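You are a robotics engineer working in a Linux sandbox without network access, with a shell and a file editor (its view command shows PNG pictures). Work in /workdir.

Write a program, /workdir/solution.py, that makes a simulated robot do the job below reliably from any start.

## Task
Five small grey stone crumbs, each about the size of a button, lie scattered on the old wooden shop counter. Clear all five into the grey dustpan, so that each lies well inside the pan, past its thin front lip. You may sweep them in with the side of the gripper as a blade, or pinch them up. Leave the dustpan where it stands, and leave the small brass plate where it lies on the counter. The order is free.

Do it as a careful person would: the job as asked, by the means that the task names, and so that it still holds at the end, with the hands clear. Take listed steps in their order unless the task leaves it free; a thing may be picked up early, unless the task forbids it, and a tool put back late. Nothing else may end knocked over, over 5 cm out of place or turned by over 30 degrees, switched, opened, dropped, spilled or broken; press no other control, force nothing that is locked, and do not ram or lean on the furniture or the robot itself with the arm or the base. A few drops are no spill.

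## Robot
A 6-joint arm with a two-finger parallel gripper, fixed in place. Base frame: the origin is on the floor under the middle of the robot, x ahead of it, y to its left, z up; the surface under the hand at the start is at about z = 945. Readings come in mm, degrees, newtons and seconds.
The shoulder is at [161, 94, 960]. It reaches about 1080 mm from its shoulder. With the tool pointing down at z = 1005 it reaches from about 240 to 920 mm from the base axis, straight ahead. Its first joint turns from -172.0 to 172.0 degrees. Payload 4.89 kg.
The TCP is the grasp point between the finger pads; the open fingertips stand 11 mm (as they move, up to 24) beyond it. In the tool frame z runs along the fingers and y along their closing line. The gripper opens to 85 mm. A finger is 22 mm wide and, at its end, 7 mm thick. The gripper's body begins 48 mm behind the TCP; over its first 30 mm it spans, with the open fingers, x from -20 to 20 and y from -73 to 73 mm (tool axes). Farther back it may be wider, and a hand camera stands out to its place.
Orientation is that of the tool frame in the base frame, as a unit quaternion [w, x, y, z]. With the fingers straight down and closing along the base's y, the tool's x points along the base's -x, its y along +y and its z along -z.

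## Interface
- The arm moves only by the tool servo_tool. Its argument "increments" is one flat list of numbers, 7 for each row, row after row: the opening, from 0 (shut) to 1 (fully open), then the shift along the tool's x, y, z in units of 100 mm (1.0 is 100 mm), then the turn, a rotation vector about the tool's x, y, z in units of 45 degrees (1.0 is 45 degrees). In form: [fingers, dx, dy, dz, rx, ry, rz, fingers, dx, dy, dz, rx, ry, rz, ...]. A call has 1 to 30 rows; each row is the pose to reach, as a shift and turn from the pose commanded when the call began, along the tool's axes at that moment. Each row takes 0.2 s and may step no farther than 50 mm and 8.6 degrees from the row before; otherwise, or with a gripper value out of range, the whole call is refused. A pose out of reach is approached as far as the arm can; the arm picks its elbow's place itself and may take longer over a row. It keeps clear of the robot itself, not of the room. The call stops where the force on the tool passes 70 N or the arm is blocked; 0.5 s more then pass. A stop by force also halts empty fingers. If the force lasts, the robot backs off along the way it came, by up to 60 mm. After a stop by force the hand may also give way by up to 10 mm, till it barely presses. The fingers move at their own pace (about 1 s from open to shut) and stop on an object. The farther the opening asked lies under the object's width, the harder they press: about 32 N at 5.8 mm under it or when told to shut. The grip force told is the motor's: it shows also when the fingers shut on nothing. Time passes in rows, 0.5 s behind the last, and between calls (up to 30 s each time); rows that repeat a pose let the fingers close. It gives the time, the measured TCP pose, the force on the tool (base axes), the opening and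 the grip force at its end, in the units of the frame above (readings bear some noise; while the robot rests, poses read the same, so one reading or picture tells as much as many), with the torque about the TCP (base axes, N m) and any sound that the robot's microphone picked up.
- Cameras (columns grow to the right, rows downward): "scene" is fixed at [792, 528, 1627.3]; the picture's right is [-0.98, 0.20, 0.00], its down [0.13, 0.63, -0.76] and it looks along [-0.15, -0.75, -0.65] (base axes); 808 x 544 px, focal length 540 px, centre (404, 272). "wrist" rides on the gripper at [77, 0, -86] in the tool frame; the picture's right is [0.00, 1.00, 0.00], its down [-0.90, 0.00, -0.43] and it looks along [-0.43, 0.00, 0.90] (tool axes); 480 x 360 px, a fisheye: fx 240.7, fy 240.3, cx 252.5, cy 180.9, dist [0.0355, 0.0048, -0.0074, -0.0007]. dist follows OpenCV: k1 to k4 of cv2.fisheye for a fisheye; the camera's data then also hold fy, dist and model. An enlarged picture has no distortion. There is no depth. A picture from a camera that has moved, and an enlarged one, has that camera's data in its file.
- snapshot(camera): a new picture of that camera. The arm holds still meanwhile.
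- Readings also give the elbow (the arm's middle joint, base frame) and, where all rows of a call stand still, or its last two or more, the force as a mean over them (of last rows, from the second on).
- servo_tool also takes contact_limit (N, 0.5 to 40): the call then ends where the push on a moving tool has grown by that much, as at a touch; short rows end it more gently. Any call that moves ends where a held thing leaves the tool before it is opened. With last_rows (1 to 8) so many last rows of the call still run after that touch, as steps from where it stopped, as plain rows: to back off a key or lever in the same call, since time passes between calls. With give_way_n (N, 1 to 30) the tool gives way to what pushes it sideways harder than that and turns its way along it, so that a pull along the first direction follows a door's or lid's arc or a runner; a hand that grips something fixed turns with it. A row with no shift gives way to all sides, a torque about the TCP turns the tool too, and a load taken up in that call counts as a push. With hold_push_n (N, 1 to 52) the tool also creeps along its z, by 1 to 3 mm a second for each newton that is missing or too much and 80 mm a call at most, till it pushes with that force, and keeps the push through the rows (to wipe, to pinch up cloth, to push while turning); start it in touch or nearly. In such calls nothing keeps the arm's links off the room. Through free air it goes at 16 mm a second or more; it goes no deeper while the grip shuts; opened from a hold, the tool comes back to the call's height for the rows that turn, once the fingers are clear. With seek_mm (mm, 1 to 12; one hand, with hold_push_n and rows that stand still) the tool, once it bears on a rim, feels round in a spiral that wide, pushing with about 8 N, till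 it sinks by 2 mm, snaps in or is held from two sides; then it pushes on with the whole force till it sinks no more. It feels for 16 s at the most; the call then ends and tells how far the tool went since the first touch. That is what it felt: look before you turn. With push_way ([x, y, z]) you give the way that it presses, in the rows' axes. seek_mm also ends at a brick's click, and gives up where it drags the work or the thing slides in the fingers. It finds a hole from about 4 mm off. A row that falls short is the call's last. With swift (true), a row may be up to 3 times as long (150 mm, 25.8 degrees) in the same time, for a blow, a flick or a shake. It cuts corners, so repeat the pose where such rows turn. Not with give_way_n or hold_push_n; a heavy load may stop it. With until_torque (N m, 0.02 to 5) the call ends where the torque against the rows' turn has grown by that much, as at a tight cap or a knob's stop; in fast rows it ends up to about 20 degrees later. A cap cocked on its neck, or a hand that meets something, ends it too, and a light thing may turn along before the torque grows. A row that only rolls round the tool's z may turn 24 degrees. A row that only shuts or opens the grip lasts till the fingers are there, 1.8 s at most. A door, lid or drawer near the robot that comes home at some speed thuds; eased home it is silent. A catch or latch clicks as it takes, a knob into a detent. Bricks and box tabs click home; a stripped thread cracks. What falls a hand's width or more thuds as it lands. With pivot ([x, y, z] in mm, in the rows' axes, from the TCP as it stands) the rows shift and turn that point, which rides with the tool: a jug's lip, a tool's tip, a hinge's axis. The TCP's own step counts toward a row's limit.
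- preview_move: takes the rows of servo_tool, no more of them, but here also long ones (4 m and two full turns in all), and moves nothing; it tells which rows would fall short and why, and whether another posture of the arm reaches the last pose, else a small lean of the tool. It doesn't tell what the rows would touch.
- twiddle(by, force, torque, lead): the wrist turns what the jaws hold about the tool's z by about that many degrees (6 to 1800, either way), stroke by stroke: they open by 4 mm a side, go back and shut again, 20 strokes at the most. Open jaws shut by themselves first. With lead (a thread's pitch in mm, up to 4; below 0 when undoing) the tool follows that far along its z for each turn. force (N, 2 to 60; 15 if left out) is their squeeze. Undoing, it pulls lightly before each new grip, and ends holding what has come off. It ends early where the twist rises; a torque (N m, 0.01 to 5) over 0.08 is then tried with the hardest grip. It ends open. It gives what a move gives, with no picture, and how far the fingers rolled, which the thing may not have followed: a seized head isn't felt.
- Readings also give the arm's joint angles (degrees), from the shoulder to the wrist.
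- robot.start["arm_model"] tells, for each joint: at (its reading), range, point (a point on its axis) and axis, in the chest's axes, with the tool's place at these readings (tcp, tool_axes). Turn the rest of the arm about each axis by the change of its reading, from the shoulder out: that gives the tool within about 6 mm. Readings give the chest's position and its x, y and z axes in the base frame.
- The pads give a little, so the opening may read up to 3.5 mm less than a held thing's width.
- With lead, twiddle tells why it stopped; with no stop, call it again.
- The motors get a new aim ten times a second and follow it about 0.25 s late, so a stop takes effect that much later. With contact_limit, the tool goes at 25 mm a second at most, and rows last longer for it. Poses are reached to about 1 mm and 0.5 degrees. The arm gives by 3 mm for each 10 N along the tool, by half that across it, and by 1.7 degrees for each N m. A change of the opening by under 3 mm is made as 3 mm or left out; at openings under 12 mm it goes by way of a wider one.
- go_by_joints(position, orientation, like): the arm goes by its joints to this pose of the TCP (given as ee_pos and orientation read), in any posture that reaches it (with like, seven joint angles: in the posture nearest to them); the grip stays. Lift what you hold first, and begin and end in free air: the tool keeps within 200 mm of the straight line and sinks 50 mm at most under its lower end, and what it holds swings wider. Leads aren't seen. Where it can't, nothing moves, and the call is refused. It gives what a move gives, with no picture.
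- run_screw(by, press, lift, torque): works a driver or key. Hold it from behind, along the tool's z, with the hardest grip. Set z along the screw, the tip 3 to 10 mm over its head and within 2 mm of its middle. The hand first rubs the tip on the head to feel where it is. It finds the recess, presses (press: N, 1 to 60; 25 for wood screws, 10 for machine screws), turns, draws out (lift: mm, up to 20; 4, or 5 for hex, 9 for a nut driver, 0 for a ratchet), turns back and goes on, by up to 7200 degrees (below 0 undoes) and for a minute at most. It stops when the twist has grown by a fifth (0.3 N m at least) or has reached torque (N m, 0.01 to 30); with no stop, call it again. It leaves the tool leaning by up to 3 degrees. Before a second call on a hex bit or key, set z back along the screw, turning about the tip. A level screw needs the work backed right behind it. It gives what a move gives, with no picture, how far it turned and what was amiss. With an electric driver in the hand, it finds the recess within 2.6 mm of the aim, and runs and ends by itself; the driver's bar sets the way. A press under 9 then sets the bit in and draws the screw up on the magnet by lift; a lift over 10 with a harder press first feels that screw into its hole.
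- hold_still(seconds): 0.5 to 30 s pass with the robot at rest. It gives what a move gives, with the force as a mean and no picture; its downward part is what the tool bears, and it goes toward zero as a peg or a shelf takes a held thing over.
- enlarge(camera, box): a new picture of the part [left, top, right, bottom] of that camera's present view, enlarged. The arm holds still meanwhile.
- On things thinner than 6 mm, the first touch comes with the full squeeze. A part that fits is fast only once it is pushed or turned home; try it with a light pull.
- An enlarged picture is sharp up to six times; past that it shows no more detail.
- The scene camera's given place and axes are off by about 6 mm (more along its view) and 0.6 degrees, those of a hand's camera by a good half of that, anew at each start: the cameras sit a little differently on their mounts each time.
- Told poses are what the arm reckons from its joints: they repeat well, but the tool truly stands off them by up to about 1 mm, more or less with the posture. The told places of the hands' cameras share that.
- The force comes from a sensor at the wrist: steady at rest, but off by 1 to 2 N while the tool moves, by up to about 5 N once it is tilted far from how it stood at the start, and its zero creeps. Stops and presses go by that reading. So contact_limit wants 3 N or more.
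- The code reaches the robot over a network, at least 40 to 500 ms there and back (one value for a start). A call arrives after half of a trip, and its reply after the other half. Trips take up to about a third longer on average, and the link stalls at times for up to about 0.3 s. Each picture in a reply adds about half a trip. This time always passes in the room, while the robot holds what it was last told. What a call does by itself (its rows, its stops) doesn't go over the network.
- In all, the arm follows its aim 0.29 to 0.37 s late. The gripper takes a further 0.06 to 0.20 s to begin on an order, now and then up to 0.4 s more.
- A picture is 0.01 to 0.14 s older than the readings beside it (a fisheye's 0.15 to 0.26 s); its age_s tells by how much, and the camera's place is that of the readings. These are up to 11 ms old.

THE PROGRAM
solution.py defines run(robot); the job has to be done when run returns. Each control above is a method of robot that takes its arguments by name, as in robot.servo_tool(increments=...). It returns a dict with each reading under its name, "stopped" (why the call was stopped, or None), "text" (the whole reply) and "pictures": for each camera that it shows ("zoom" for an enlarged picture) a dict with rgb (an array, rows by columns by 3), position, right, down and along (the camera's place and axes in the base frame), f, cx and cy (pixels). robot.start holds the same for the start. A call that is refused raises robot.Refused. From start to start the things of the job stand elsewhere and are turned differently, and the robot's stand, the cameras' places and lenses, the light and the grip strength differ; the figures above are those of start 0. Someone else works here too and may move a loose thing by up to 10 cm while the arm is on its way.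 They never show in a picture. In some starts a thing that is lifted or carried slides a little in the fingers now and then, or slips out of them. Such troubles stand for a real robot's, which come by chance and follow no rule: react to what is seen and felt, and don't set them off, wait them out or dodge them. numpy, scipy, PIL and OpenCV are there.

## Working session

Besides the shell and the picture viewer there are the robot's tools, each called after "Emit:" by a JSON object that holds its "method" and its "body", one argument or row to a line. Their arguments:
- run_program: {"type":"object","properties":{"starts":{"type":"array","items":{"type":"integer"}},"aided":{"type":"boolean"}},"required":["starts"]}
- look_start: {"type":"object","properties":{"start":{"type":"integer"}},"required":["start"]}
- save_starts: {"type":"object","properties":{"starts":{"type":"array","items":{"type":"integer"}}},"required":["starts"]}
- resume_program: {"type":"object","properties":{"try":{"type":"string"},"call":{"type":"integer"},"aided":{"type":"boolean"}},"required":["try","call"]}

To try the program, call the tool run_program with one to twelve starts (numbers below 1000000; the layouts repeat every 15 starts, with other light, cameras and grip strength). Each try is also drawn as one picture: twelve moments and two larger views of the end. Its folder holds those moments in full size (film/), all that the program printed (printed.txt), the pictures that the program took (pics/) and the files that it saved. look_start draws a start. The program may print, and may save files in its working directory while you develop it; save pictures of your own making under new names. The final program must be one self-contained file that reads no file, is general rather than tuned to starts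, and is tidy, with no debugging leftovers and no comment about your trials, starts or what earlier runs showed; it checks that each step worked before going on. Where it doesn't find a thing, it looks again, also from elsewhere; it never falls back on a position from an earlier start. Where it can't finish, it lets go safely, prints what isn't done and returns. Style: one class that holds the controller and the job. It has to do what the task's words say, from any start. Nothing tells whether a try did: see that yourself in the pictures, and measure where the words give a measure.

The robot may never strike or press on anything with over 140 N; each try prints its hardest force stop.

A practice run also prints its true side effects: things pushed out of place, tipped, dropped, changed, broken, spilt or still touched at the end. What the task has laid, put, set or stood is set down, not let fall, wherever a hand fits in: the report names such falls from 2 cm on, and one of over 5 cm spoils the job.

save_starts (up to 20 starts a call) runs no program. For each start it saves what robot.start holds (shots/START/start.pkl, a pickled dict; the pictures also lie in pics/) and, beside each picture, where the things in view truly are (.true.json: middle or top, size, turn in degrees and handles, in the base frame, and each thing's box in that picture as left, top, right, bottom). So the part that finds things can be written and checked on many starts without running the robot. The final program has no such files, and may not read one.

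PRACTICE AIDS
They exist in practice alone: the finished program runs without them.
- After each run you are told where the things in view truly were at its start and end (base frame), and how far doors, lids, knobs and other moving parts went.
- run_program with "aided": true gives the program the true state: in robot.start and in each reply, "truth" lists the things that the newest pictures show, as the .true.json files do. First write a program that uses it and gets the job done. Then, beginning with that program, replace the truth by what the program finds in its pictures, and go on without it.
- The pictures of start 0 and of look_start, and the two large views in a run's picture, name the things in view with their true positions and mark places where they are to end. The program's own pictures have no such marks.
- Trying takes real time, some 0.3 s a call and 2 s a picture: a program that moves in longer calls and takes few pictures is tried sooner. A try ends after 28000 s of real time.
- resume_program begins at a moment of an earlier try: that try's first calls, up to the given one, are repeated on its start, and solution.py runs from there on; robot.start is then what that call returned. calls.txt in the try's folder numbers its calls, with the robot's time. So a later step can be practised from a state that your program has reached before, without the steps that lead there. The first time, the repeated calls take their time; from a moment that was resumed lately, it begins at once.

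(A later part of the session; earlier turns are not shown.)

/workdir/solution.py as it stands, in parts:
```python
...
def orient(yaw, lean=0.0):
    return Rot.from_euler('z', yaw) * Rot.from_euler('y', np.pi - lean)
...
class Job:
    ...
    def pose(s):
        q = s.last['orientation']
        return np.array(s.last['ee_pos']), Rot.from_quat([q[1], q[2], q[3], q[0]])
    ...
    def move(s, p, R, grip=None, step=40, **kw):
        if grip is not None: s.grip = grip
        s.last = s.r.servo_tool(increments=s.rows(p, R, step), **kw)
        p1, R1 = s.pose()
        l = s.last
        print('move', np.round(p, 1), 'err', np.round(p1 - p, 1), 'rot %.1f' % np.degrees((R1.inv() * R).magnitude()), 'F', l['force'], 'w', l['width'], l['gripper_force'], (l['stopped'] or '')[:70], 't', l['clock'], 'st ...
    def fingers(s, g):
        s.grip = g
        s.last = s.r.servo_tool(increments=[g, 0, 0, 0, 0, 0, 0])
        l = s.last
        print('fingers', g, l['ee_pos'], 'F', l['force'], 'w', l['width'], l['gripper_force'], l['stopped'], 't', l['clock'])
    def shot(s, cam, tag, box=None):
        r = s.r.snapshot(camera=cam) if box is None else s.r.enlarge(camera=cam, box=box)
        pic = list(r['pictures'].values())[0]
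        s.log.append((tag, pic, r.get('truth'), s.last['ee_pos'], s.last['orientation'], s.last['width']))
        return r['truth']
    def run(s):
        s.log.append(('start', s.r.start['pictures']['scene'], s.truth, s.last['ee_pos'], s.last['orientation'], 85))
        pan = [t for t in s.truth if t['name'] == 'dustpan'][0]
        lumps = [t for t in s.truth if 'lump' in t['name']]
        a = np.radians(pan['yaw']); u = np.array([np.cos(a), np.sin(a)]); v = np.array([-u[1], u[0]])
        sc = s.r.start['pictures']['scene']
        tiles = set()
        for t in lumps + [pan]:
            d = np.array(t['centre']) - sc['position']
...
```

Emit:
{"method": "run_program", "body": {
  "starts": [1,7],
  "aided": true
}}

```text
start 1: the program ran to its end; ended at 170 s after 140 calls; force stops 0; side effects: none; picture: runs/004_start1/film.png
truly, at the start (base frame, mm): screed lump middle [732.0, 61.0, 949.0], turned 113.0 degrees; dustpan middle [604.0, -551.0, 977.0], turned -7.0 degrees; screed lump middle [659.0, -117.0, 950.0], turned -140.0 degrees; screed lump middle [404.0, -305.0, 950.0], turned 38.0 degrees; screed lump middle [661.0, 71.0, 950.0], turned 155.0 degrees; screed lump middle [881.0, -380.0, 950.0], turned -119.0 degrees; brass hanger plate middle [468.0, -270.0, 946.0], turned 135.0 degrees
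truly, at the end (base frame, mm): screed lump middle [617.0, -611.0, 953.0], turned -47.0 degrees; dustpan middle [604.0, -551.0, 977.0], turned -7.0 degrees; screed lump middle [630.0, -495.0, 954.0], turned -49.0 degrees; screed lump middle [670.0, -589.0, 954.0], turned 138.0 degrees; screed lump middle [898.0, -378.0, 950.0], turned -158.0 degrees
, 0.0, 35.1, 95.9, 69.3, -69.4]
MISSED
move [ 855.8 -368.3 1057.6] err [ 0.3 -0.1 -0.4] rot 0.1 F [-1.6, -0.4, 0.5] w 85.1 0.0  t 143.7 str 775 [-34.2, 48.8, 0.0, 37.0, 99.6, 87.8, -9.1]
move [ 868.4 -341.1 1057.6] err [-0.7 -0.   0.1] rot 0.1 F [-0.9, 0.4, 0.8] w 85.1 0.0  t 145.1 str 776 [-32.1, 48.7, 0.0, 37.1, 99.6, 88.4, -7.1]
LUMP [30.0, 25.0, 11.0] lean 24.000000000000004 mis 17.83706758194323
move [ 855.4 -398.4 1028.2] err [-0.2 -0.2  0.6] rot 0.2 F [-1.3, 0.4, -0.3] w 47.1 0.1  t 147.7 str 781 [-41.4, 52.7, 0.0, 34.7, 95.5, 67.3, -70.1]
move [ 872.2 -388.6  988.8] err [0.5 0.6 0.3] rot 0.1 F [-0.9, -1.0, 0.2] w 47.1 0.0  t 148.9 str 777 [-40.1, 54.7, 0.0, 36.7, 100.2, 67.5, -68.6]
move [ 878.6 -384.9  972.4] err [ 0.3  0.4 -0.5] rot 0.4 F [-1.5, -0.1, 0.7] w 47.1 0.1  t 150.6 str 775 [-39.8, 55.9, 0.0, 37.1, 101.6, 67.1, -68.2]
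fingers 0.0 [878.0, -385.5, 976.8] F [-3.1, -0.3, 7.2] w 0.0 28.2 None t 152.3
move [ 846.6 -403.5 1051.1] err [  5.8   3.5 -16.7] rot 0.3 F [-0.8, -0.1, -0.6] w 0.0 29.6 stopped in row 3: the held thing left the tool; the commanded pose is  t 153.5 str 785 [-41.6, 52.6, 0.0, 33.9, 94.3, 67.5, -70.1]
MISSED
move [ 861.7 -368.4 1057.6] err [-0.   0.2  0.2] rot 0.2 F [-1.1, 0.3, -0.4] w 85.1 0.0  t 155.9 str 780 [-34.1, 49.9, 0.0, 34.9, 98.6, 87.6, -9.3]
move [ 874.2 -341.1 1057.6] err [ 0.1 -0.6 -0.7] rot 0.3 F [-2.2, -0.8, 0.6] w 85.1 0.0  t 157.4 str 781 [-32.0, 50.2, 0.0, 34.6, 98.6, 88.3, -6.8]
LUMP [30.0, 25.0, 11.0] lean 22.0 mis 8.67840923956448
move [ 862.5 -393.4 1029.4] err [-0.4  0.2  0.2] rot 0.3 F [-1.4, -0.1, 0.1] w 47.1 0.1  t 160.2 str 783 [-40.1, 52.7, 0.0, 34.4, 96.9, 70.0, -63.9]
move [ 878.8 -385.7  989.1] err [ 0.7 -0.3  1.2] rot 0.2 F [-1.2, -0.1, 1.1] w 47.1 0.1  t 161.3 str 779 [-39.0, 55.3, 0.0, 35.4, 100.8, 70.3, -62.7]
move [ 884.9 -382.8  972.4] err [-0.6  0.3 -0.9] rot 0.1 F [-1.6, 0.0, 0.3] w 47.1 0.0  t 163.1 str 778 [-38.6, 56.1, 0.0, 36.5, 102.7, 70.4, -62.3]
fingers 0.0 [883.9, -382.6, 976.9] F [-1.2, -0.3, 0.8] w 0.0 28.4 stopped in row 1: the held thing left the tool; the commanded pose is now the measured one t 165.0
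move [ 854.1 -397.4 1052.6] err [  9.9   4.8 -25.2] rot 0.3 F [-1.8, -0.8, -0.4] w 0.0 29.8 stopped in row 3: the held thing left the tool; the commanded pose is  t 166.2 str 786 [-40.1, 52.9, 0.0, 34.5, 97.2, 70.0, -63.8]
MISSED
move [ 640.7 -544.9 1139.1] err [-0.8  0.3  0.1] rot 0.2 F [-0.6, 0.1, 0.1] w 85.1 0.1  t 169.1 str 778 [-53.3, 40.5, 0.0, 36.8, 83.2, 88.8, -9.9]

start 7: the program ran to its end; ended at 208 s after 158 calls; force stops 0; side effects: none; picture: runs/004_start7/film.png
truly, at the start (base frame, mm): screed lump middle [484.0, -115.0, 949.0], turned 36.0 degrees; dustpan middle [637.0, -534.0, 977.0], turned 42.0 degrees; screed lump middle [562.0, -100.0, 950.0], turned -48.0 degrees; screed lump middle [317.0, -212.0, 950.0], turned -150.0 degrees; screed lump middle [928.0, 39.0, 950.0], turned -9.0 degrees; screed lump middle [882.0, -308.0, 950.0], turned -97.0 degrees; brass hanger plate middle [477.0, -279.0, 946.0], turned 135.0 degrees
truly, at the end (base frame, mm): screed lump middle [692.0, -578.0, 953.0], turned -41.0 degrees; dustpan middle [639.0, -552.0, 977.0], turned 44.0 degrees; screed lump middle [618.0, -73.0, 950.0], turned -27.0 degrees; screed lump middle [597.0, -482.0, 953.0], turned -33.0 degrees; screed lump middle [699.0, -516.0, 953.0], turned -35.0 degrees; screed lump middle [666.0, -462.0, 954.0], turned -30.0 degrees; brass hanger plate middle [477.0, -279.0, 946.0], turned 135.0 degrees
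00.4, 973.6] F [-0.7, -0.1, 1.2] w 19.6 34.5 None t 175.8
move [ 879.2 -272.6 1055.4] err [-0.1  0.1 -0.7] rot 0.4 F [-0.9, 0.0, -1.5] w 19.1 34.4  t 177.4 str 792 [-22.9, 52.9, 0.0, 29.2, 90.6, 106.1, 61.1]
move [ 668.9 -464.9 1075. ] err [-0.6  0.8 -1.1] rot 0.3 F [-0.6, -0.6, 0.0] w 0.0 26.6 stopped in row 8: the held thing left the tool; the commanded pose is  t 179.9 str 746 [-47.5, 37.9, 0.0, 49.1, 87.2, 89.7, -10.2]
LOST
move [ 685. -490. 1061.] err [ 0.1 -0.3  0.4] rot 0.3 F [-0.9, -0.6, -1.7] w 85.1 0.1  t 182.7 str 765 [-47.9, 43.6, 0.0, 41.1, 84.6, 89.8, -9.8]
move [ 703.5 -466.4 1061. ] err [-0.   0.2  0.2] rot 0.4 F [-0.5, -0.8, -0.8] w 85.1 0.0  t 184.9 str 766 [-45.5, 43.6, 0.0, 41.2, 84.8, 90.4, -7.4]
LUMP [30.0, 25.0, 11.0] lean 0.0 mis 2.096446080274976
move [ 685. -490. 1036.] err [ 0.  -0.4 -0.4] rot 0.3 F [-0.1, -0.5, -0.9] w 47.1 0.1  t 187.5 str 754 [-47.9, 43.2, 0.0, 45.7, 88.9, 89.8, 15.4]
move [ 685. -490.  988.] err [-0.6  0.5 -0.2] rot 0.2 F [-0.1, -0.6, -0.1] w 47.1 0.1  t 188.8 str 735 [-47.9, 43.4, 0.0, 52.3, 95.6, 89.8, 15.3]
move [ 685. -490.  970.] err [ 0.3 -0.2  0.8] rot 0.2 F [-0.3, 0.0, 1.5] w 47.6 1.1  t 191.0 str 729 [-47.7, 43.9, 0.0, 54.0, 97.9, 90.2, 15.4]
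fingers 0.0 [686.5, -489.4, 973.3] F [1.6, -0.2, 7.5] w 22.8 34.7 None t 192.8
move [ 685. -490. 1061.] err [-0.2 -0.8 -3.7] rot 0.2 F [-0.6, -1.0, -1.4] w 22.8 35.0  t 194.3 str 765 [-47.8, 43.7, 0.0, 41.6, 85.0, 90.1, 15.3]
move [ 668.9 -464.9 1075. ] err [-0.3  0.6  0.4] rot 0.2 F [-0.5, -1.1, -0.7] w 22.8 34.7  t 196.1 str 746 [-47.4, 38.2, 0.0, 48.4, 86.5, 90.2, -10.0]
move [ 668.9 -464.9  990. ] err [ 0.4 -0.   0.6] rot 0.3 F [-0.7, 0.3, -0.3] w 22.8 35.0  t 198.1 str 710 [-47.4, 38.9, 0.0, 59.6, 98.5, 90.2, -9.9]
move [ 668.9 -464.9  965. ] err [ 0.1 -0.1  8.4] rot 0.2 F [-0.7, -1.2, -0.3] w 22.8 34.6 stopped in row 1: the force on the tool changed by as much as was aske t 200.1 str 700 [-47.4, 39.4, 0.0, 61.3, 100.7, 90.2, -9.9]
move [ 669.  -465.   974.4] err [0. 0. 0.] rot 0.5 F [0.0, -0.7, -0.6] w 22.8 34.1  t 201.2 str 704 [-47.5, 39.4, 0.0, 61.1, 100.3, 89.7, -10.6]
fingers 0.4329411764705882 [669.0, -465.1, 974.4] F [0.0, -0.8, -0.4] w 37.3 0.0 None t 202.8
move [ 668.9 -464.9 1075. ] err [-0.2  0.2  0. ] rot 0.5 F [-0.5, -0.2, -1.8] w 37.3 0.0  t 204.3 str 746 [-47.4, 37.9, 0.0, 49.1, 87.4, 90.0, -10.0]
move [ 669.6 -496.8 1139.9] err [0.8 0.3 0. ] rot 0.2 F [-0.3, -0.1, 0.0] w 85.1 0.1  t 206.2 str 788 [-49.1, 43.2, 0.0, 30.8, 75.7, 89.6, -10.0]
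```

```bash
cd /workdir; for s in 1 7; do head -1 runs/004_start$s/printed.txt | cut -c1-600; grep -A1 -E "LUMP|fingers 0.0|MISS|LOST|MOVED" runs/004_start$s/printed.txt | grep -vE "^--" | cut -c1-150 | grep -E "LUMP|fingers|MISS|LOST|MOVED|stopped"; done; cat > dev/a.py <<'E'
import pickle,numpy as np,cv2,sys
for s in (1,7):
  L=pickle.load(open(f'runs/004_start{s}/log.pkl','rb'))
  prev={}
  for tag,pic,tr,ee,q,w in L:
    ch=[]
    for t in tr:
        k=tuple(t['size']); v=(*[int(v) for v in t['centre']],int(t['yaw']),t['tilt'])
        if prev.get(k)!=v: ch.append((int(k[0]),v))
        prev[k]=v
    if ch and tag not in('start',): print(tag,w,ch)
  print()
E
python3 dev/a.py
```

```text
{'stopped': None, 'text': 'every row is in reach', 'every row is in reach': '', 'truth': [{'name': 'screed lump', 'centre': [732.0, 61.0, 949.0], 'size': [27.0, 19.0, 9.0], 'yaw': 113.0, 'tilt': 0, 'foot_top_z': [945.0, 954.0]}, {'name': 'dustpan', 'centre': [604.0, -551.0, 977.0], 'size': [343.0, 245.0, 64.0], 'yaw': -7.0, 'tilt': 0, 'foot_top_z': [945.0, 1009.0], 'handles': [[486.0, -537.0, 994.0]]}, {'name': 'screed lump', 'centre': [659.0, -117.0, 950.0], 'size': [29.0, 21.0, 10.0], 'yaw': -140.0, 'tilt': 0, 'foot_top_z': [945.0, 955.0]}, {'name': 'screed lump', 'centre': [404.0, -305.0, 9
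LUMP [27.0, 19.0, 9.0] lean 0.0 mis 2.1867412948045244
MOVED
LUMP [27.0, 19.0, 9.0] lean 0.0 mis 1.0902769208223273
fingers 0.0 [685.6, 100.1, 970.2] F [0.3, 0.0, 1.4] w 17.2 37.8 None t 27.7
LUMP [29.0, 21.0, 10.0] lean 0.0 mis 1.0521768500194615
fingers 0.0 [660.2, -117.7, 978.2] F [-0.2, -0.3, 1.5] w 0.0 29.7 stopped in row 1: the held thing left the tool; the commanded pose is now the measur
MISSED
LUMP [29.0, 21.0, 10.0] lean 0.0 mis 1.0521768500194615
fingers 0.0 [658.8, -115.2, 977.9] F [-1.0, 0.2, 1.9] w 0.0 23.3 stopped in row 1: the held thing left the tool; the commanded pose is now the measure
MISSED
LUMP [29.0, 21.0, 10.0] lean 0.0 mis 0.7931031202231164
fingers 0.0 [657.2, -114.9, 978.2] F [-0.2, 0.0, 2.1] w 0.0 30.1 stopped in row 1: the held thing left the tool; the commanded pose is now the measure
MISSED
LUMP [32.0, 23.0, 11.0] lean 0.0 mis 0.4389083229029065
fingers 0.0 [404.0, -304.6, 971.3] F [0.6, 0.1, 3.6] w 17.7 37.9 None t 93.2
LUMP [24.0, 16.0, 9.0] lean 0.0 mis 1.7374918782577815
fingers 0.0 [661.0, 70.8, 969.6] F [-0.4, -0.7, 0.7] w 15.2 37.9 None t 116.4
LUMP [30.0, 25.0, 11.0] lean 22.0 mis 30.837067581943234
fingers 0.0 [872.4, -385.6, 977.0] F [-1.8, -0.1, 1.7] w 0.0 27.8 stopped in row 1: the held thing left the tool; the commanded pose is now the measur
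move [ 843.8 -401.6 1052.6] err [ 12.    6.6 -31.2] rot 0.5 F [-1.3, 0.5, -0.8] w 0.0 30.3 stopped in row 2: the held thing left the tool; the command
MISSED
LUMP [30.0, 25.0, 11.0] lean 24.000000000000004 mis 17.83706758194323
fingers 0.0 [878.0, -385.5, 976.8] F [-3.1, -0.3, 7.2] w 0.0 28.2 None t 152.3
move [ 846.6 -403.5 1051.1] err [  5.8   3.5 -16.7] rot 0.3 F [-0.8, -0.1, -0.6] w 0.0 29.6 stopped in row 3: the held thing left the tool; the comman
MISSED
LUMP [30.0, 25.0, 11.0] lean 22.0 mis 8.67840923956448
fingers 0.0 [883.9, -382.6, 976.9] F [-1.2, -0.3, 0.8] w 0.0 28.4 stopped in row 1: the held thing left the tool; the commanded pose is now the measur
move [ 854.1 -397.4 1052.6] err [  9.9   4.8 -25.2] rot 0.3 F [-1.8, -0.8, -0.4] w 0.0 29.8 stopped in row 3: the held thing left the tool; the comman
MISSED
{'stopped': None, 'text': 'every row is in reach', 'every row is in reach': '', 'truth': [{'name': 'screed lump', 'centre': [484.0, -115.0, 949.0], 'size': [27.0, 19.0, 9.0], 'yaw': 36.0, 'tilt': 0, 'foot_top_z': [945.0, 954.0]}, {'name': 'dustpan', 'centre': [637.0, -534.0, 977.0], 'size': [343.0, 245.0, 64.0], 'yaw': 42.0, 'tilt': 0, 'foot_top_z': [945.0, 1009.0], 'handles': [[549.0, -613.0, 994.0]]}, {'name': 'screed lump', 'centre': [562.0, -100.0, 950.0], 'size': [29.0, 21.0, 10.0], 'yaw': -48.0, 'tilt': 0, 'foot_top_z': [945.0, 955.0]}, {'name': 'screed lump', 'centre': [317.0, -212.0, 9
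LUMP [27.0, 19.0, 9.0] lean 0.0 mis 1.1750487898016382
fingers 0.0 [484.2, -115.7, 969.8] F [-0.1, -0.3, 0.4] w 17.2 34.8 None t 21.6
LUMP [29.0, 21.0, 10.0] lean 0.0 mis 1.7339723292737172
MOVED
LUMP [29.0, 21.0, 10.0] lean 0.0 mis 1.3393701577515893
fingers 0.0 [618.9, -71.4, 974.2] F [-1.0, 0.1, 6.8] w 14.0 34.5 None t 58.6
move [ 619.  -72. 1061.] err [ -0.7  -0.2 -33.2] rot 0.3 F [-0.7, -0.3, -0.7] w 0.0 26.2 stopped in row 3: the held thing left the tool; the commanded
MISSED
LUMP [29.0, 21.0, 10.0] lean 0.0 mis 0.33937015775158785
fingers 0.0 [620.1, -72.6, 974.1] F [-0.3, 0.9, 6.7] w 14.0 34.6 None t 71.5
move [ 619.  -73. 1061.] err [ -0.5   0.  -33.7] rot 0.2 F [-0.1, -0.8, -0.7] w 0.0 27.7 stopped in row 3: the held thing left the tool; the commanded
MISSED
LUMP [32.0, 23.0, 11.0] lean 0.0 mis 0.4806852245135808
fingers 0.0 [317.5, -212.2, 970.7] F [-0.3, -0.6, 2.3] w 17.9 35.2 None t 87.1
LOST
LUMP [32.0, 23.0, 11.0] lean 0.0 mis 0.8237760490158914
fingers 0.0 [556.3, -402.2, 971.3] F [-0.7, -0.2, 0.2] w 20.5 34.8 None t 105.4
LUMP [24.0, 16.0, 9.0] lean 8.0 mis 1.572619284131892
fingers 0.0 [925.2, 39.5, 971.5] F [0.2, -1.9, 1.9] w 14.5 34.7 None t 131.5
LOST
LUMP [24.0, 16.0, 9.0] lean 0.0 mis 0.9992213423612288
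fingers 0.0 [857.0, -111.9, 969.8] F [0.5, -1.1, -1.5] w 16.1 34.9 None t 147.4
LUMP [30.0, 25.0, 11.0] lean 18.0 mis 11.459233654591188
fingers 0.0 [881.6, -300.4, 973.6] F [-0.7, -0.1, 1.2] w 19.6 34.5 None t 175.8
LOST
LUMP [30.0, 25.0, 11.0] lean 0.0 mis 2.096446080274976
fingers 0.0 [686.5, -489.4, 973.3] F [1.6, -0.2, 7.5] w 22.8 34.7 None t 192.8
low 47.1 [(27, (685, 100, 949, 98, 0))]
overpan 17.2 [(27, (612, -608, 1050, -45, 3))]
hover 85.1 [(27, (617, -611, 953, -47, 0))]
hover 85.1 [(29, (658, -114, 950, -140, 0))]
hover 85.1 [(29, (657, -114, 950, -140, 0))]
hover 85.1 [(29, (657, -113, 950, -140, 0))]
overpan 16.3 [(32, (631, -494, 1054, -49, 4))]
hover 85.1 [(32, (630, -495, 954, -49, 0))]
overpan 15.2 [(24, (666, -581, 1055, 139, 4))]
hover 85.1 [(24, (670, -589, 954, 138, 0))]
hover 85.1 [(30, (887, -380, 950, -132, 0))]
hover 85.1 [(30, (893, -379, 950, -146, 0))]
pan 85.1 [(30, (898, -378, 950, -158, 0))]

overpan 17.2 [(27, (686, -557, 1053, -39, 5))]
hover 85.1 [(27, (693, -565, 953, -43, 1))]
low 47.1 [(29, (619, -72, 950, -26, 0))]
hover 84.9 [(29, (619, -73, 950, -27, 0))]
hover 85.1 [(29, (618, -73, 950, -27, 0))]
overpan 0.0 [(32, (557, -405, 950, 20, 176))]
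low 51.5 [(343, (640, -537, 977, 42, 0))]
overpan 20.0 [(27, (700, -573, 953, -42, 1)), (343, (647, -546, 977, 43, 0)), (32, (608, -474, 1056, -33, 166))]
hover 85.1 [(32, (607, -474, 953, -34, 176))]
overpan 0.0 [(24, (857, -112, 949, -17, 172))]
overpan 16.1 [(24, (706, -506, 1056, -40, 170))]
hover 85.1 [(24, (708, -510, 953, -39, 172))]
overpan 0.0 [(24, (709, -511, 953, -37, 172)), (30, (685, -490, 953, -61, 168))]
overpan 22.8 [(27, (692, -578, 953, -41, 1)), (343, (639, -552, 977, 44, 0)), (32, (597, -482, 953, -33, 176)), (24, (699, -516, 953, -35, 172)), (30, (666, -462, 1056, -29, 168))]
pan 85.1 [(30, (666, -462, 954, -30, 167))]
```

```bash
cd /workdir; cp solution.py dev/collect1.py; grep -B3 LOST runs/004_start7/printed.txt | cut -c1-175; python3 - <<'E'
src=open('dev/collect1.py').read()
head=src[:src.index('    def run(s):')]
body='''
    def T(s, size):
        return [x for x in s.last['truth'] if x['size'] == size][0]
    def run(s):
        lumps = [t for t in s.truth if 'lump' in t['name']]
        R = orient(0)
        c = np.array([640., -30, 0])
        s.move(c + [0, 0, 990], R, grip=0.6)
        for w in (60, 45, 35, 25, 15, 0):
            s.fingers(w / 85)
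            s.move(c + [0, 0, 955], R, contact_limit=3)
            r = s.r.hold_still(seconds=0.5)
            print('TOUCH', w, r['ee_pos'], r['force'], r['width'])
            s.move(c + [0, 0, 975], R)
        s.move(c + [0, 0, 1050], R)
        for t in lumps:
          for k, off in enumerate((0, 45, 90, 135)):
            s.shot('scene', 's') if k == 0 else None
            t = s.T(t['size']) if k else t
            while True:
                c2 = np.array([*t['centre'][:2], 0.])
                rad = np.arctan2(c2[1], c2[0] - 60)
                yaw = (np.radians(t['yaw'] + off) - rad + np.pi / 2) % np.pi - np.pi / 2 + rad
                R = orient(yaw)
                s.move(c2 + [0, 0, 1010], R, grip=42 / 85)
                s.move(c2 + [0, 0, 985], R)
                tr = s.shot('wrist', 'low')
                t2 = [x for x in tr if x['size'] == t['size']][0]
                if np.hypot(*(np.array(t2['centre'][:2]) - c2[:2])) < 3: break
                t = t2
                s.move(c2 + [0, 0, 1010], R)
            s.move(c2 + [0, 0, 955], R, contact_limit=3)
            z0 = s.last['ee_pos'][2]
            s.fingers(0.0)
            l = s.last
            a = 'z0 %.1f z1 %.1f Fz %.1f w %.1f' % (z0, l['ee_pos'][2], l['force'][2], l['width'])
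            s.move(c2 + [0, 0, 1000], R)
            s.move(c2 + [-100, 0, 1000], R)
            s.move(c2 + [0, 0, 1000], R)
            s.shot('wrist', 'held', [192, 160, 312, 270])
            print('RESULT', t['size'], off, a, 'wend', s.last['width'], s.T(t['size'])['centre'], s.T(t['size'])['tilt'], s.last['ee_pos'])
            if s.last['width'] > 3:
                s.move(c2 + [0, 0, 960], R, contact_limit=3)
                s.move(s.pose()[0] + [0, 0, 1], R)
                s.fingers(40 / 85)
            s.move(c2 + [0, 0, 1020], R)
            s.shot('wrist', 'after')
        pickle.dump(s.log, open('log.pkl', 'wb'))

def run(robot):
    Job(robot).run()
'''
open('solution.py','w').write(head+body)
E
```

```text
fingers 0.0 [317.5, -212.2, 970.7] F [-0.3, -0.6, 2.3] w 17.9 35.2 None t 87.1
move [ 317. -212. 1061.] err [-0.2 -0.3 -1.1] rot 0.4 F [-0.2, -0.5, -1.5] w 17.7 34.7  t 88.7 str 401 [-63.4, -25.7, 0.0, 121.7, 95.8, 89.9, -93.5]
move [ 611.7 -476.  1075. ] err [-32.6  31.1  -0.9] rot 8.2 F [-0.7, -0.1, -1.1] w 0.0 20.7 stopped in row 10: the held thing left the tool; the commanded pose is t 91.8 str 7
LOST
--
fingers 0.0 [925.2, 39.5, 971.5] F [0.2, -1.9, 1.9] w 14.5 34.7 None t 131.5
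move [ 912.1   41.1 1059.9] err [-0.4  0.  -0.9] rot 0.2 F [-0.2, -1.5, -0.9] w 14.5 34.4  t 133.0 str 782 [-6.2, 48.8, 0.0, 34.6, 91.4, 90.1, 1.3]
move [ 705.7 -506.8 1074.9] err [119.2 314.7  -8.5] rot 18.2 F [-0.4, -0.8, -0.3] w 0.0 28.2 stopped in row 7: the held thing left the tool; the commanded pose is  t 135.1 str
LOST
--
fingers 0.0 [881.6, -300.4, 973.6] F [-0.7, -0.1, 1.2] w 19.6 34.5 None t 175.8
move [ 879.2 -272.6 1055.4] err [-0.1  0.1 -0.7] rot 0.4 F [-0.9, 0.0, -1.5] w 19.1 34.4  t 177.4 str 792 [-22.9, 52.9, 0.0, 29.2, 90.6, 106.1, 61.1]
move [ 668.9 -464.9 1075. ] err [-0.6  0.8 -1.1] rot 0.3 F [-0.6, -0.6, 0.0] w 0.0 26.6 stopped in row 8: the held thing left the tool; the commanded pose is  t 179.9 str 746 
LOST
```

Emit:
{"method": "run_program", "body": {
  "starts": [3],
  "aided": true
}}

```text
start 3: the program ran to its end; ended at 311 s after 291 calls; force stops 0; side effects: none; picture: runs/005_start3/film.png
truly, at the start (base frame, mm): screed lump middle [573.0, -171.0, 949.0], turned 22.0 degrees; dustpan middle [495.0, -417.0, 977.0], turned -50.0 degrees; screed lump middle [724.0, -260.0, 950.0], turned 162.0 degrees; screed lump middle [618.0, -14.0, 950.0], turned -108.0 degrees; screed lump middle [727.0, -126.0, 950.0], turned -136.0 degrees; screed lump middle [790.0, -188.0, 950.0], turned 82.0 degrees; brass hanger plate middle [354.0, -226.0, 946.0], turned 135.0 degrees
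truly, at the end (base frame, mm): screed lump middle [573.0, -170.0, 949.0], turned 44.0 degrees; dustpan middle [495.0, -417.0, 977.0], turned -50.0 degrees; screed lump middle [728.0, -260.0, 950.0], turned 156.0 degrees; screed lump middle [597.0, -110.0, 950.0], turned -84.0 degrees; screed lump middle [731.0, -125.0, 950.0], turned -129.0 degrees; screed lump middle [787.0, -191.0, 950.0], turned 72.0 degrees; brass hanger plate middle [354.0, -226.0, 946.0], turned 135.0 degrees
6] w 42.8 0.1  t 292.7 str 695 [-24.9, 36.7, 0.0, 64.0, 100.7, 90.0, -7.0]
move [ 788. -189.  955.] err [-0.2  0.3 13.1] rot 0.1 F [0.2, -0.4, 0.7] w 42.8 0.3 stopped in row 1: the force on the tool changed by as much as was aske t 294.5 str 684 [-24.8, 37.4, 0.0, 65.5, 102.9, 90.0, -6.9]
fingers 0.0 [787.9, -188.6, 969.6] F [0.1, 0.0, 3.0] w 27.6 23.1 None t 295.9
move [ 788. -189. 1000.] err [ 0.1 -0.6 -1.5] rot 0.4 F [0.2, -0.1, -0.3] w 0.0 16.0 stopped in row 1: the held thing left the tool; the commanded pose is  t 296.8 str 701 [-24.8, 36.6, 0.0, 62.3, 98.7, 90.1, -6.4]
move [ 688. -189. 1000.] err [-0.8  0.4 -0.1] rot 0.1 F [-0.5, -0.7, -0.9] w 0.0 16.3  t 298.1 str 612 [-28.6, 22.8, 0.0, 83.5, 106.3, 89.9, -10.6]
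move [ 788. -189. 1000.] err [ 0.8 -0.5  0.9] rot 0.3 F [0.2, 0.0, -0.6] w 0.0 16.4  t 299.3 str 701 [-24.8, 36.7, 0.0, 61.7, 98.2, 90.1, -6.8]
RESULT [30.0, 25.0, 11.0] 90 z0 968.1 z1 969.6 Fz 3.0 w 27.6 wend 0.0 [787.0, -191.0, 950.0] 0 [788.8, -189.5, 1000.9]
move [ 788. -189. 1020.] err [-0.7  0.  -0.9] rot 0.3 F [0.5, -0.4, -1.1] w 0.0 16.6  t 300.2 str 709 [-24.9, 35.8, 0.0, 60.7, 96.8, 89.9, -6.9]
move [ 787. -191. 1010.] err [ 0.2 -0.1 -0.2] rot 0.2 F [0.3, -0.1, -0.3] w 41.6 0.1  t 302.4 str 704 [-25.0, 36.3, 0.0, 61.1, 97.2, 89.9, -52.9]
move [ 787. -191.  985.] err [-0.7  0.1  0.8] rot 0.3 F [0.3, -0.4, -0.5] w 41.6 0.0  t 303.2 str 694 [-25.0, 36.8, 0.0, 63.9, 100.5, 89.9, -52.8]
move [ 787. -191.  955.] err [ 0.4 -0.4 13.3] rot 0.3 F [0.3, -0.2, 0.7] w 41.6 0.1 stopped in row 1: the force on the tool changed by as much as was aske t 304.9 str 683 [-24.9, 37.4, 0.0, 65.4, 102.8, 90.3, -52.7]
fingers 0.0 [787.1, -190.8, 969.9] F [-0.7, -0.1, 3.7] w 26.7 22.9 None t 306.2
move [ 787. -191. 1000.] err [-0.4  0.  -2.3] rot 0.3 F [0.3, -0.3, -0.8] w 0.0 17.7 stopped in row 1: the held thing left the tool; the commanded pose is  t 307.0 str 700 [-24.9, 36.5, 0.0, 62.6, 99.1, 90.2, -52.8]
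move [ 687. -191. 1000.] err [-0.1  0.2 -0.1] rot 0.3 F [0.4, 0.3, -0.5] w 0.0 18.1  t 308.4 str 612 [-28.7, 22.8, 0.0, 83.5, 106.4, 90.1, -56.4]
move [ 787. -191. 1000.] err [0.1 0.5 0. ] rot 0.4 F [-0.1, -0.3, -0.4] w 0.0 17.6  t 309.6 str 700 [-25.0, 36.5, 0.0, 62.2, 98.5, 89.8, -53.2]
RESULT [30.0, 25.0, 11.0] 135 z0 968.3 z1 969.9 Fz 3.7 w 26.7 wend 0.0 [787.0, -191.0, 950.0] 0 [787.1, -190.5, 1000.0]
move [ 787. -191. 1020.] err [-0.2 -0.2  0.2] rot 0.3 F [0.3, -0.3, -0.5] w 0.0 17.8  t 310.5 str 708 [-24.9, 36.0, 0.0, 60.1, 96.2, 90.2, -53.1]
```

```bash
cd /workdir; grep -E "TOUCH|RESULT" runs/005_start3/printed.txt
```

```text
TOUCH 60 [639.8, -30.2, 964.7] [-0.2, -0.2, 0.4] 60.3
TOUCH 45 [640.1, -30.2, 967.5] [0.0, 0.2, 0.6] 45.2
TOUCH 35 [640.3, -28.9, 968.8] [0.2, 0.0, 0.3] 35.1
TOUCH 25 [640.1, -30.2, 969.4] [0.2, -0.3, 0.0] 25.2
TOUCH 15 [639.9, -30.2, 970.2] [-0.4, 0.1, 0.0] 15.3
TOUCH 0 [639.9, -30.1, 969.7] [-0.2, -0.1, 0.2] 0.0
RESULT [27.0, 19.0, 9.0] 0 z0 968.0 z1 969.9 Fz 4.8 w 17.2 wend 17.2 [573.0, -171.0, 980.0] 1 [573.2, -171.8, 1000.3]
RESULT [27.0, 19.0, 9.0] 45 z0 968.7 z1 969.7 Fz 4.9 w 22.4 wend 0.0 [574.0, -171.0, 949.0] 0 [574.2, -169.8, 1000.3]
RESULT [27.0, 19.0, 9.0] 90 z0 968.0 z1 969.8 Fz 5.1 w 24.4 wend 0.0 [574.0, -172.0, 949.0] 0 [574.4, -171.4, 1000.2]
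RESULT [27.0, 19.0, 9.0] 135 z0 968.1 z1 970.0 Fz 4.7 w 21.1 wend 21.1 [574.0, -170.0, 980.0] 0 [575.0, -171.5, 1000.0]
RESULT [29.0, 21.0, 10.0] 0 z0 968.8 z1 969.9 Fz 4.4 w 18.8 wend 0.0 [725.0, -258.0, 950.0] 0 [724.5, -259.5, 999.9]
RESULT [29.0, 21.0, 10.0] 45 z0 968.1 z1 970.0 Fz 3.5 w 22.4 wend 21.1 [725.0, -257.0, 979.0] 7 [725.1, -257.2, 1000.6]
RESULT [29.0, 21.0, 10.0] 90 z0 968.9 z1 970.9 Fz 6.0 w 24.8 wend 0.0 [728.0, -260.0, 950.0] 0 [725.6, -259.0, 1000.3]
RESULT [29.0, 21.0, 10.0] 135 z0 968.1 z1 970.2 Fz 2.9 w 20.4 wend 20.4 [730.0, -260.0, 981.0] 0 [729.2, -259.9, 1001.0]
RESULT [32.0, 23.0, 11.0] 0 z0 968.6 z1 970.4 Fz 5.7 w 18.8 wend 18.8 [601.0, -102.0, 980.0] 1 [601.8, -101.9, 1000.0]
RESULT [32.0, 23.0, 11.0] 45 z0 968.2 z1 969.8 Fz 4.0 w 21.6 wend 20.9 [598.0, -103.0, 980.0] 2 [599.2, -103.3, 999.4]
RESULT [32.0, 23.0, 11.0] 90 z0 968.1 z1 971.1 Fz 6.5 w 26.7 wend 0.0 [597.0, -108.0, 950.0] 0 [598.6, -102.8, 999.7]
RESULT [32.0, 23.0, 11.0] 135 z0 968.0 z1 969.6 Fz 3.1 w 24.8 wend 24.4 [598.0, -109.0, 982.0] 0 [597.5, -107.3, 1000.8]
RESULT [24.0, 16.0, 9.0] 0 z0 968.4 z1 970.2 Fz 3.7 w 15.3 wend 15.3 [727.0, -127.0, 979.0] 1 [727.1, -126.4, 999.5]
RESULT [24.0, 16.0, 9.0] 45 z0 968.8 z1 970.2 Fz 5.5 w 18.8 wend 18.1 [729.0, -126.0, 979.0] 6 [727.2, -126.6, 1001.1]
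RESULT [24.0, 16.0, 9.0] 90 z0 968.4 z1 970.2 Fz 3.8 w 22.0 wend 0.0 [731.0, -124.0, 950.0] 0 [729.6, -126.0, 1000.1]
RESULT [24.0, 16.0, 9.0] 135 z0 968.1 z1 970.0 Fz 3.9 w 18.3 wend 18.3 [732.0, -124.0, 980.0] 0 [731.9, -123.7, 1000.2]
RESULT [30.0, 25.0, 11.0] 0 z0 968.4 z1 970.1 Fz 2.8 w 22.4 wend 22.4 [791.0, -187.0, 980.0] 1 [791.1, -187.8, 999.6]
RESULT [30.0, 25.0, 11.0] 45 z0 968.4 z1 969.9 Fz 2.8 w 22.8 wend 22.8 [789.0, -188.0, 981.0] 0 [790.1, -187.6, 1000.7]
RESULT [30.0, 25.0, 11.0] 90 z0 968.1 z1 969.6 Fz 3.0 w 27.6 wend 0.0 [787.0, -191.0, 950.0] 0 [788.8, -189.5, 1000.9]
RESULT [30.0, 25.0, 11.0] 135 z0 968.3 z1 969.9 Fz 3.7 w 26.7 wend 0.0 [787.0, -191.0, 950.0] 0 [787.1, -190.5, 1000.0]
```

```bash
cd /workdir; cat > dev/a.py <<'E'
import pickle,numpy as np,cv2,sys
L=pickle.load(open(f'runs/005_start3/log.pkl','rb'))
z=[cv2.resize(p['rgb'][60:420,60:420],(300,300)) for t,p,*_ in L if t=='held']
im=np.vstack([np.hstack(z[i::4]) for i in range(4)])
im=(255*(im/255.)**0.7).astype(np.uint8)
cv2.imwrite('dev/a.png',im[:,:,::-1])
L=pickle.load(open(f'runs/004_start1/log.pkl','rb'))+pickle.load(open(f'runs/004_start7/log.pkl','rb'))
z=[p['rgb'] for t,p,*_ in L if t=='tile']
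print(len(z),z[0].shape,[p['f'] for t,p,*_ in L if t=='tile'])
cv2.imwrite('dev/b.png',np.vstack([np.hstack(z[0:2]),np.hstack(z[-2:])])[:,:,::-1])
E
python3 dev/a.py
```

```text
10 (544, 808, 3) [2305.1, 2305.1, 2305.1, 2305.1, 2671.1, 2671.1, 2671.1, 2671.1, 2671.1, 2671.1]
```

View /workdir/dev/a.png

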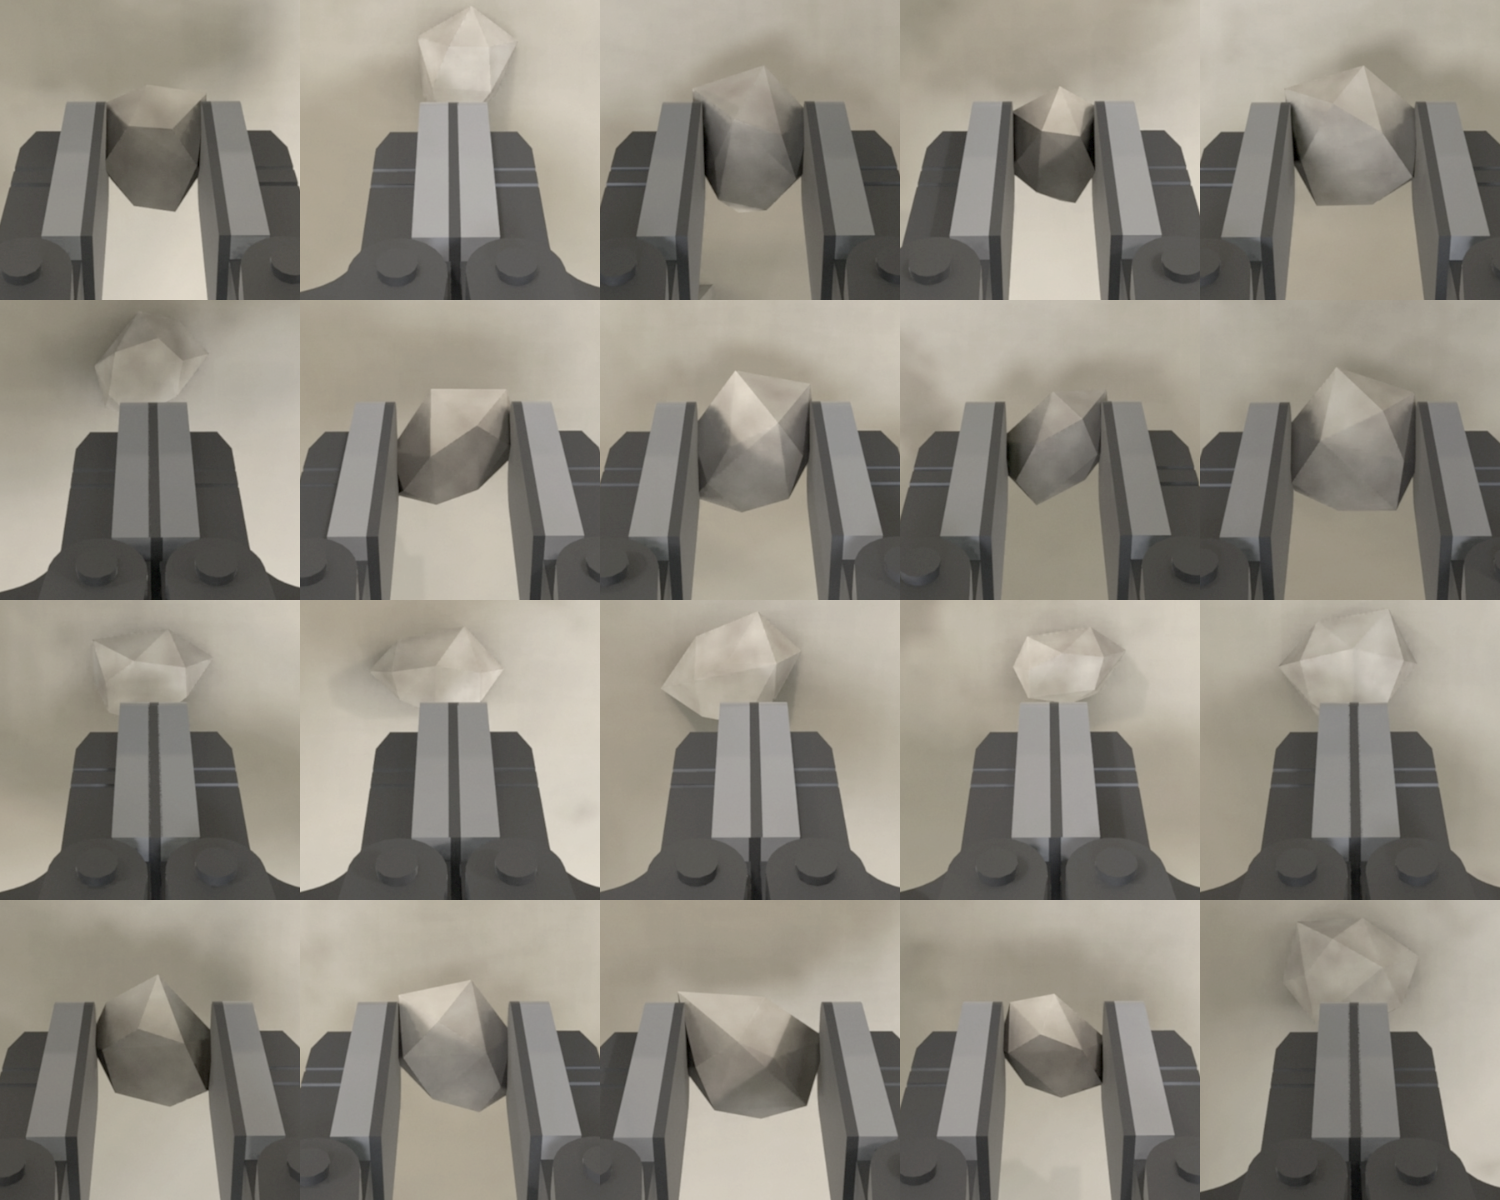

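View /workdir/dev/b.png

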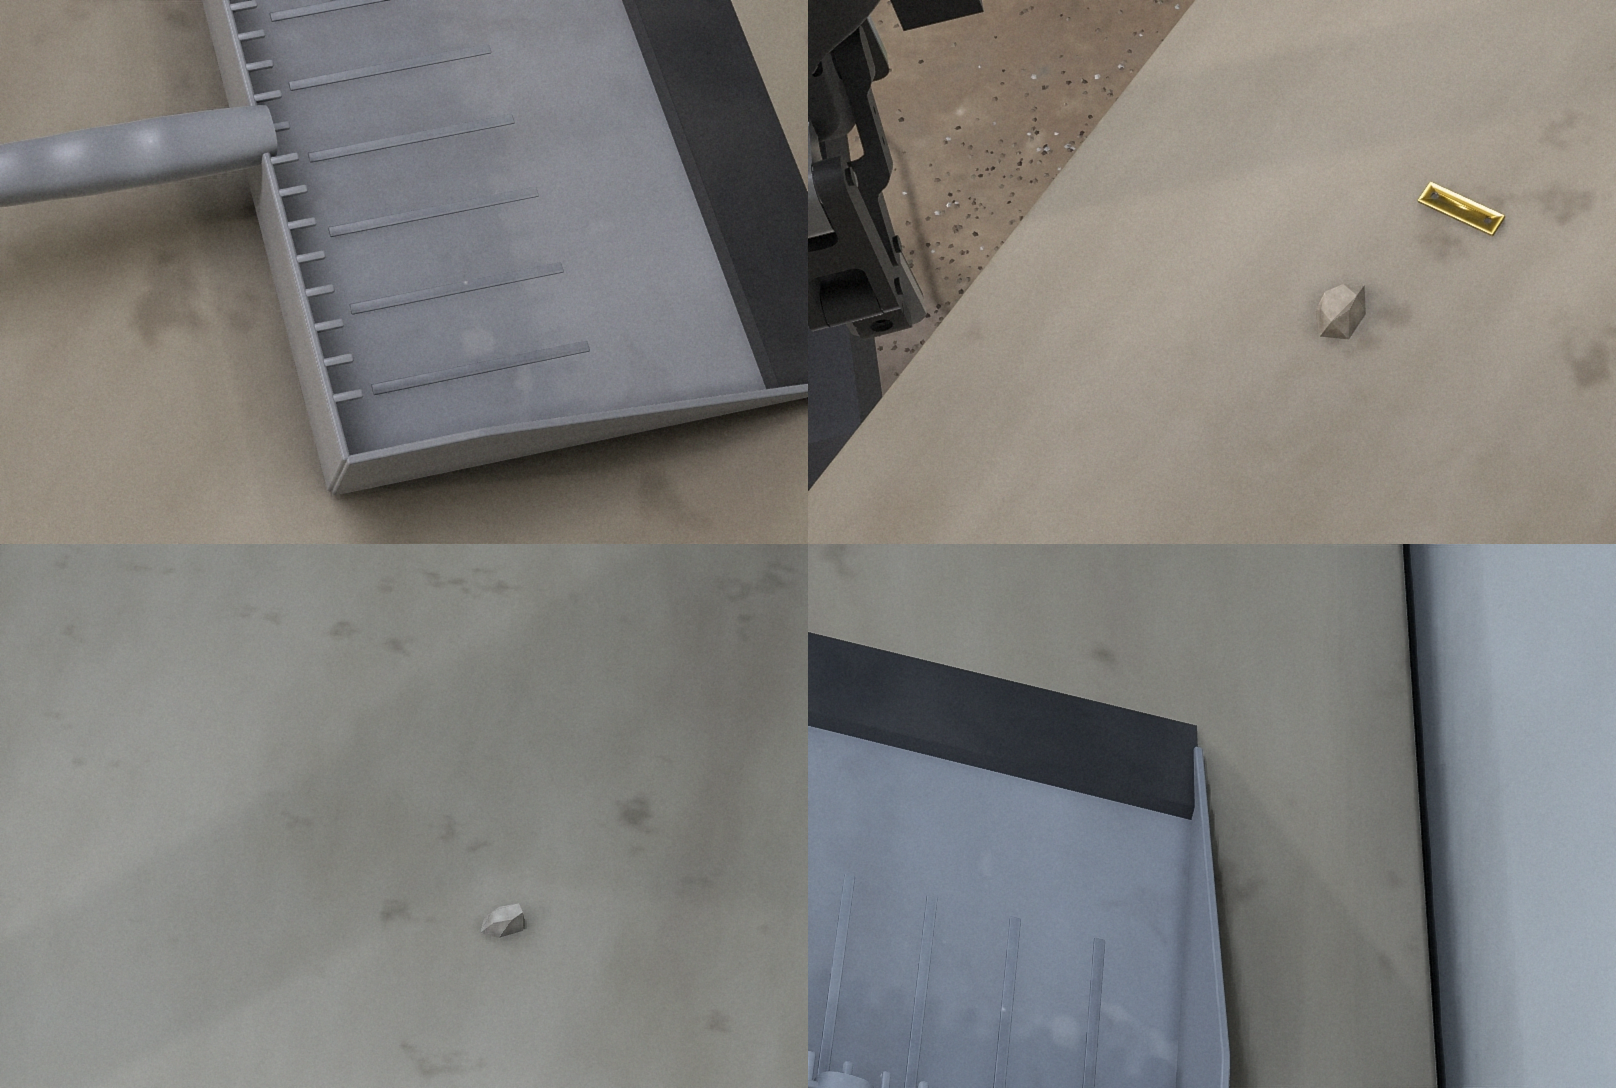

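```bash
cd /workdir; cp solution.py dev/exp1.py; python3 - <<'E'
src=open('dev/collect1.py').read()
head=src[:src.index('    def run(s):')]
body='''
    def T(s, size):
        return [x for x in s.last['truth'] if x['size'] == size][0]
    def run(s):
        lumps = [t for t in s.truth if 'lump' in t['name']]
        for t in lumps:
          first = True
          for off in (-40, -20, 0, 20, 40):
           for press in (0, 2.5):
            if not first: t = s.T(t['size'])
            while True:
                c2 = np.array([*t['centre'][:2], 0.])
                rad = np.arctan2(c2[1], c2[0] - 60)
                yaw = (np.radians(t['yaw'] + off) - rad + np.pi / 2) % np.pi - np.pi / 2 + rad
                R = orient(yaw)
                if first: s.move(c2 + [0, 0, 1040], R, grip=42 / 85)
                s.move(c2 + [0, 0, 1000], R, grip=42 / 85)
                s.move(c2 + [0, 0, 985], R)
                if first: s.shot('wrist', 'low')
                t2 = s.T(t['size'])
                if np.hypot(*(np.array(t2['centre'][:2]) - c2[:2])) < 3: break
                t = t2
                s.move(c2 + [0, 0, 1010], R)
            first = False
            s.move(c2 + [0, 0, 955], R, contact_limit=3)
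            z0 = s.last['ee_pos'][2]
            if press: s.move(s.pose()[0] - [0, 0, press], R)
            s.fingers(0.0)
            l = s.last
            a = 'z0 %.1f z1 %.1f Fz %.1f w %.1f g %.0f' % (z0, l['ee_pos'][2], l['force'][2], l['width'], l['gripper_force'])
            s.move(c2 + [0, 0, 1000], R)
            if s.last['width'] > 3:
                s.move(c2 + [-100, 0, 1000], R)
                s.move(c2 + [0, 0, 1000], R)
            print('RESULT', t['size'][0], off, press, a, 'wend', s.last['width'], s.T(t['size'])['centre'][2] - s.last['ee_pos'][2] // 1, s.T(t['size'])['tilt'])
            if s.last['width'] > 3:
                s.move(c2 + [0, 0, 960], R, contact_limit=3)
                s.fingers(40 / 85)
            s.move(c2 + [0, 0, 1000], R)
          s.move(c2 + [0, 0, 1040], R)

def run(robot):
    Job(robot).run()
'''
open('solution.py','w').write(head+body)
E
```

```text
(no output)
```

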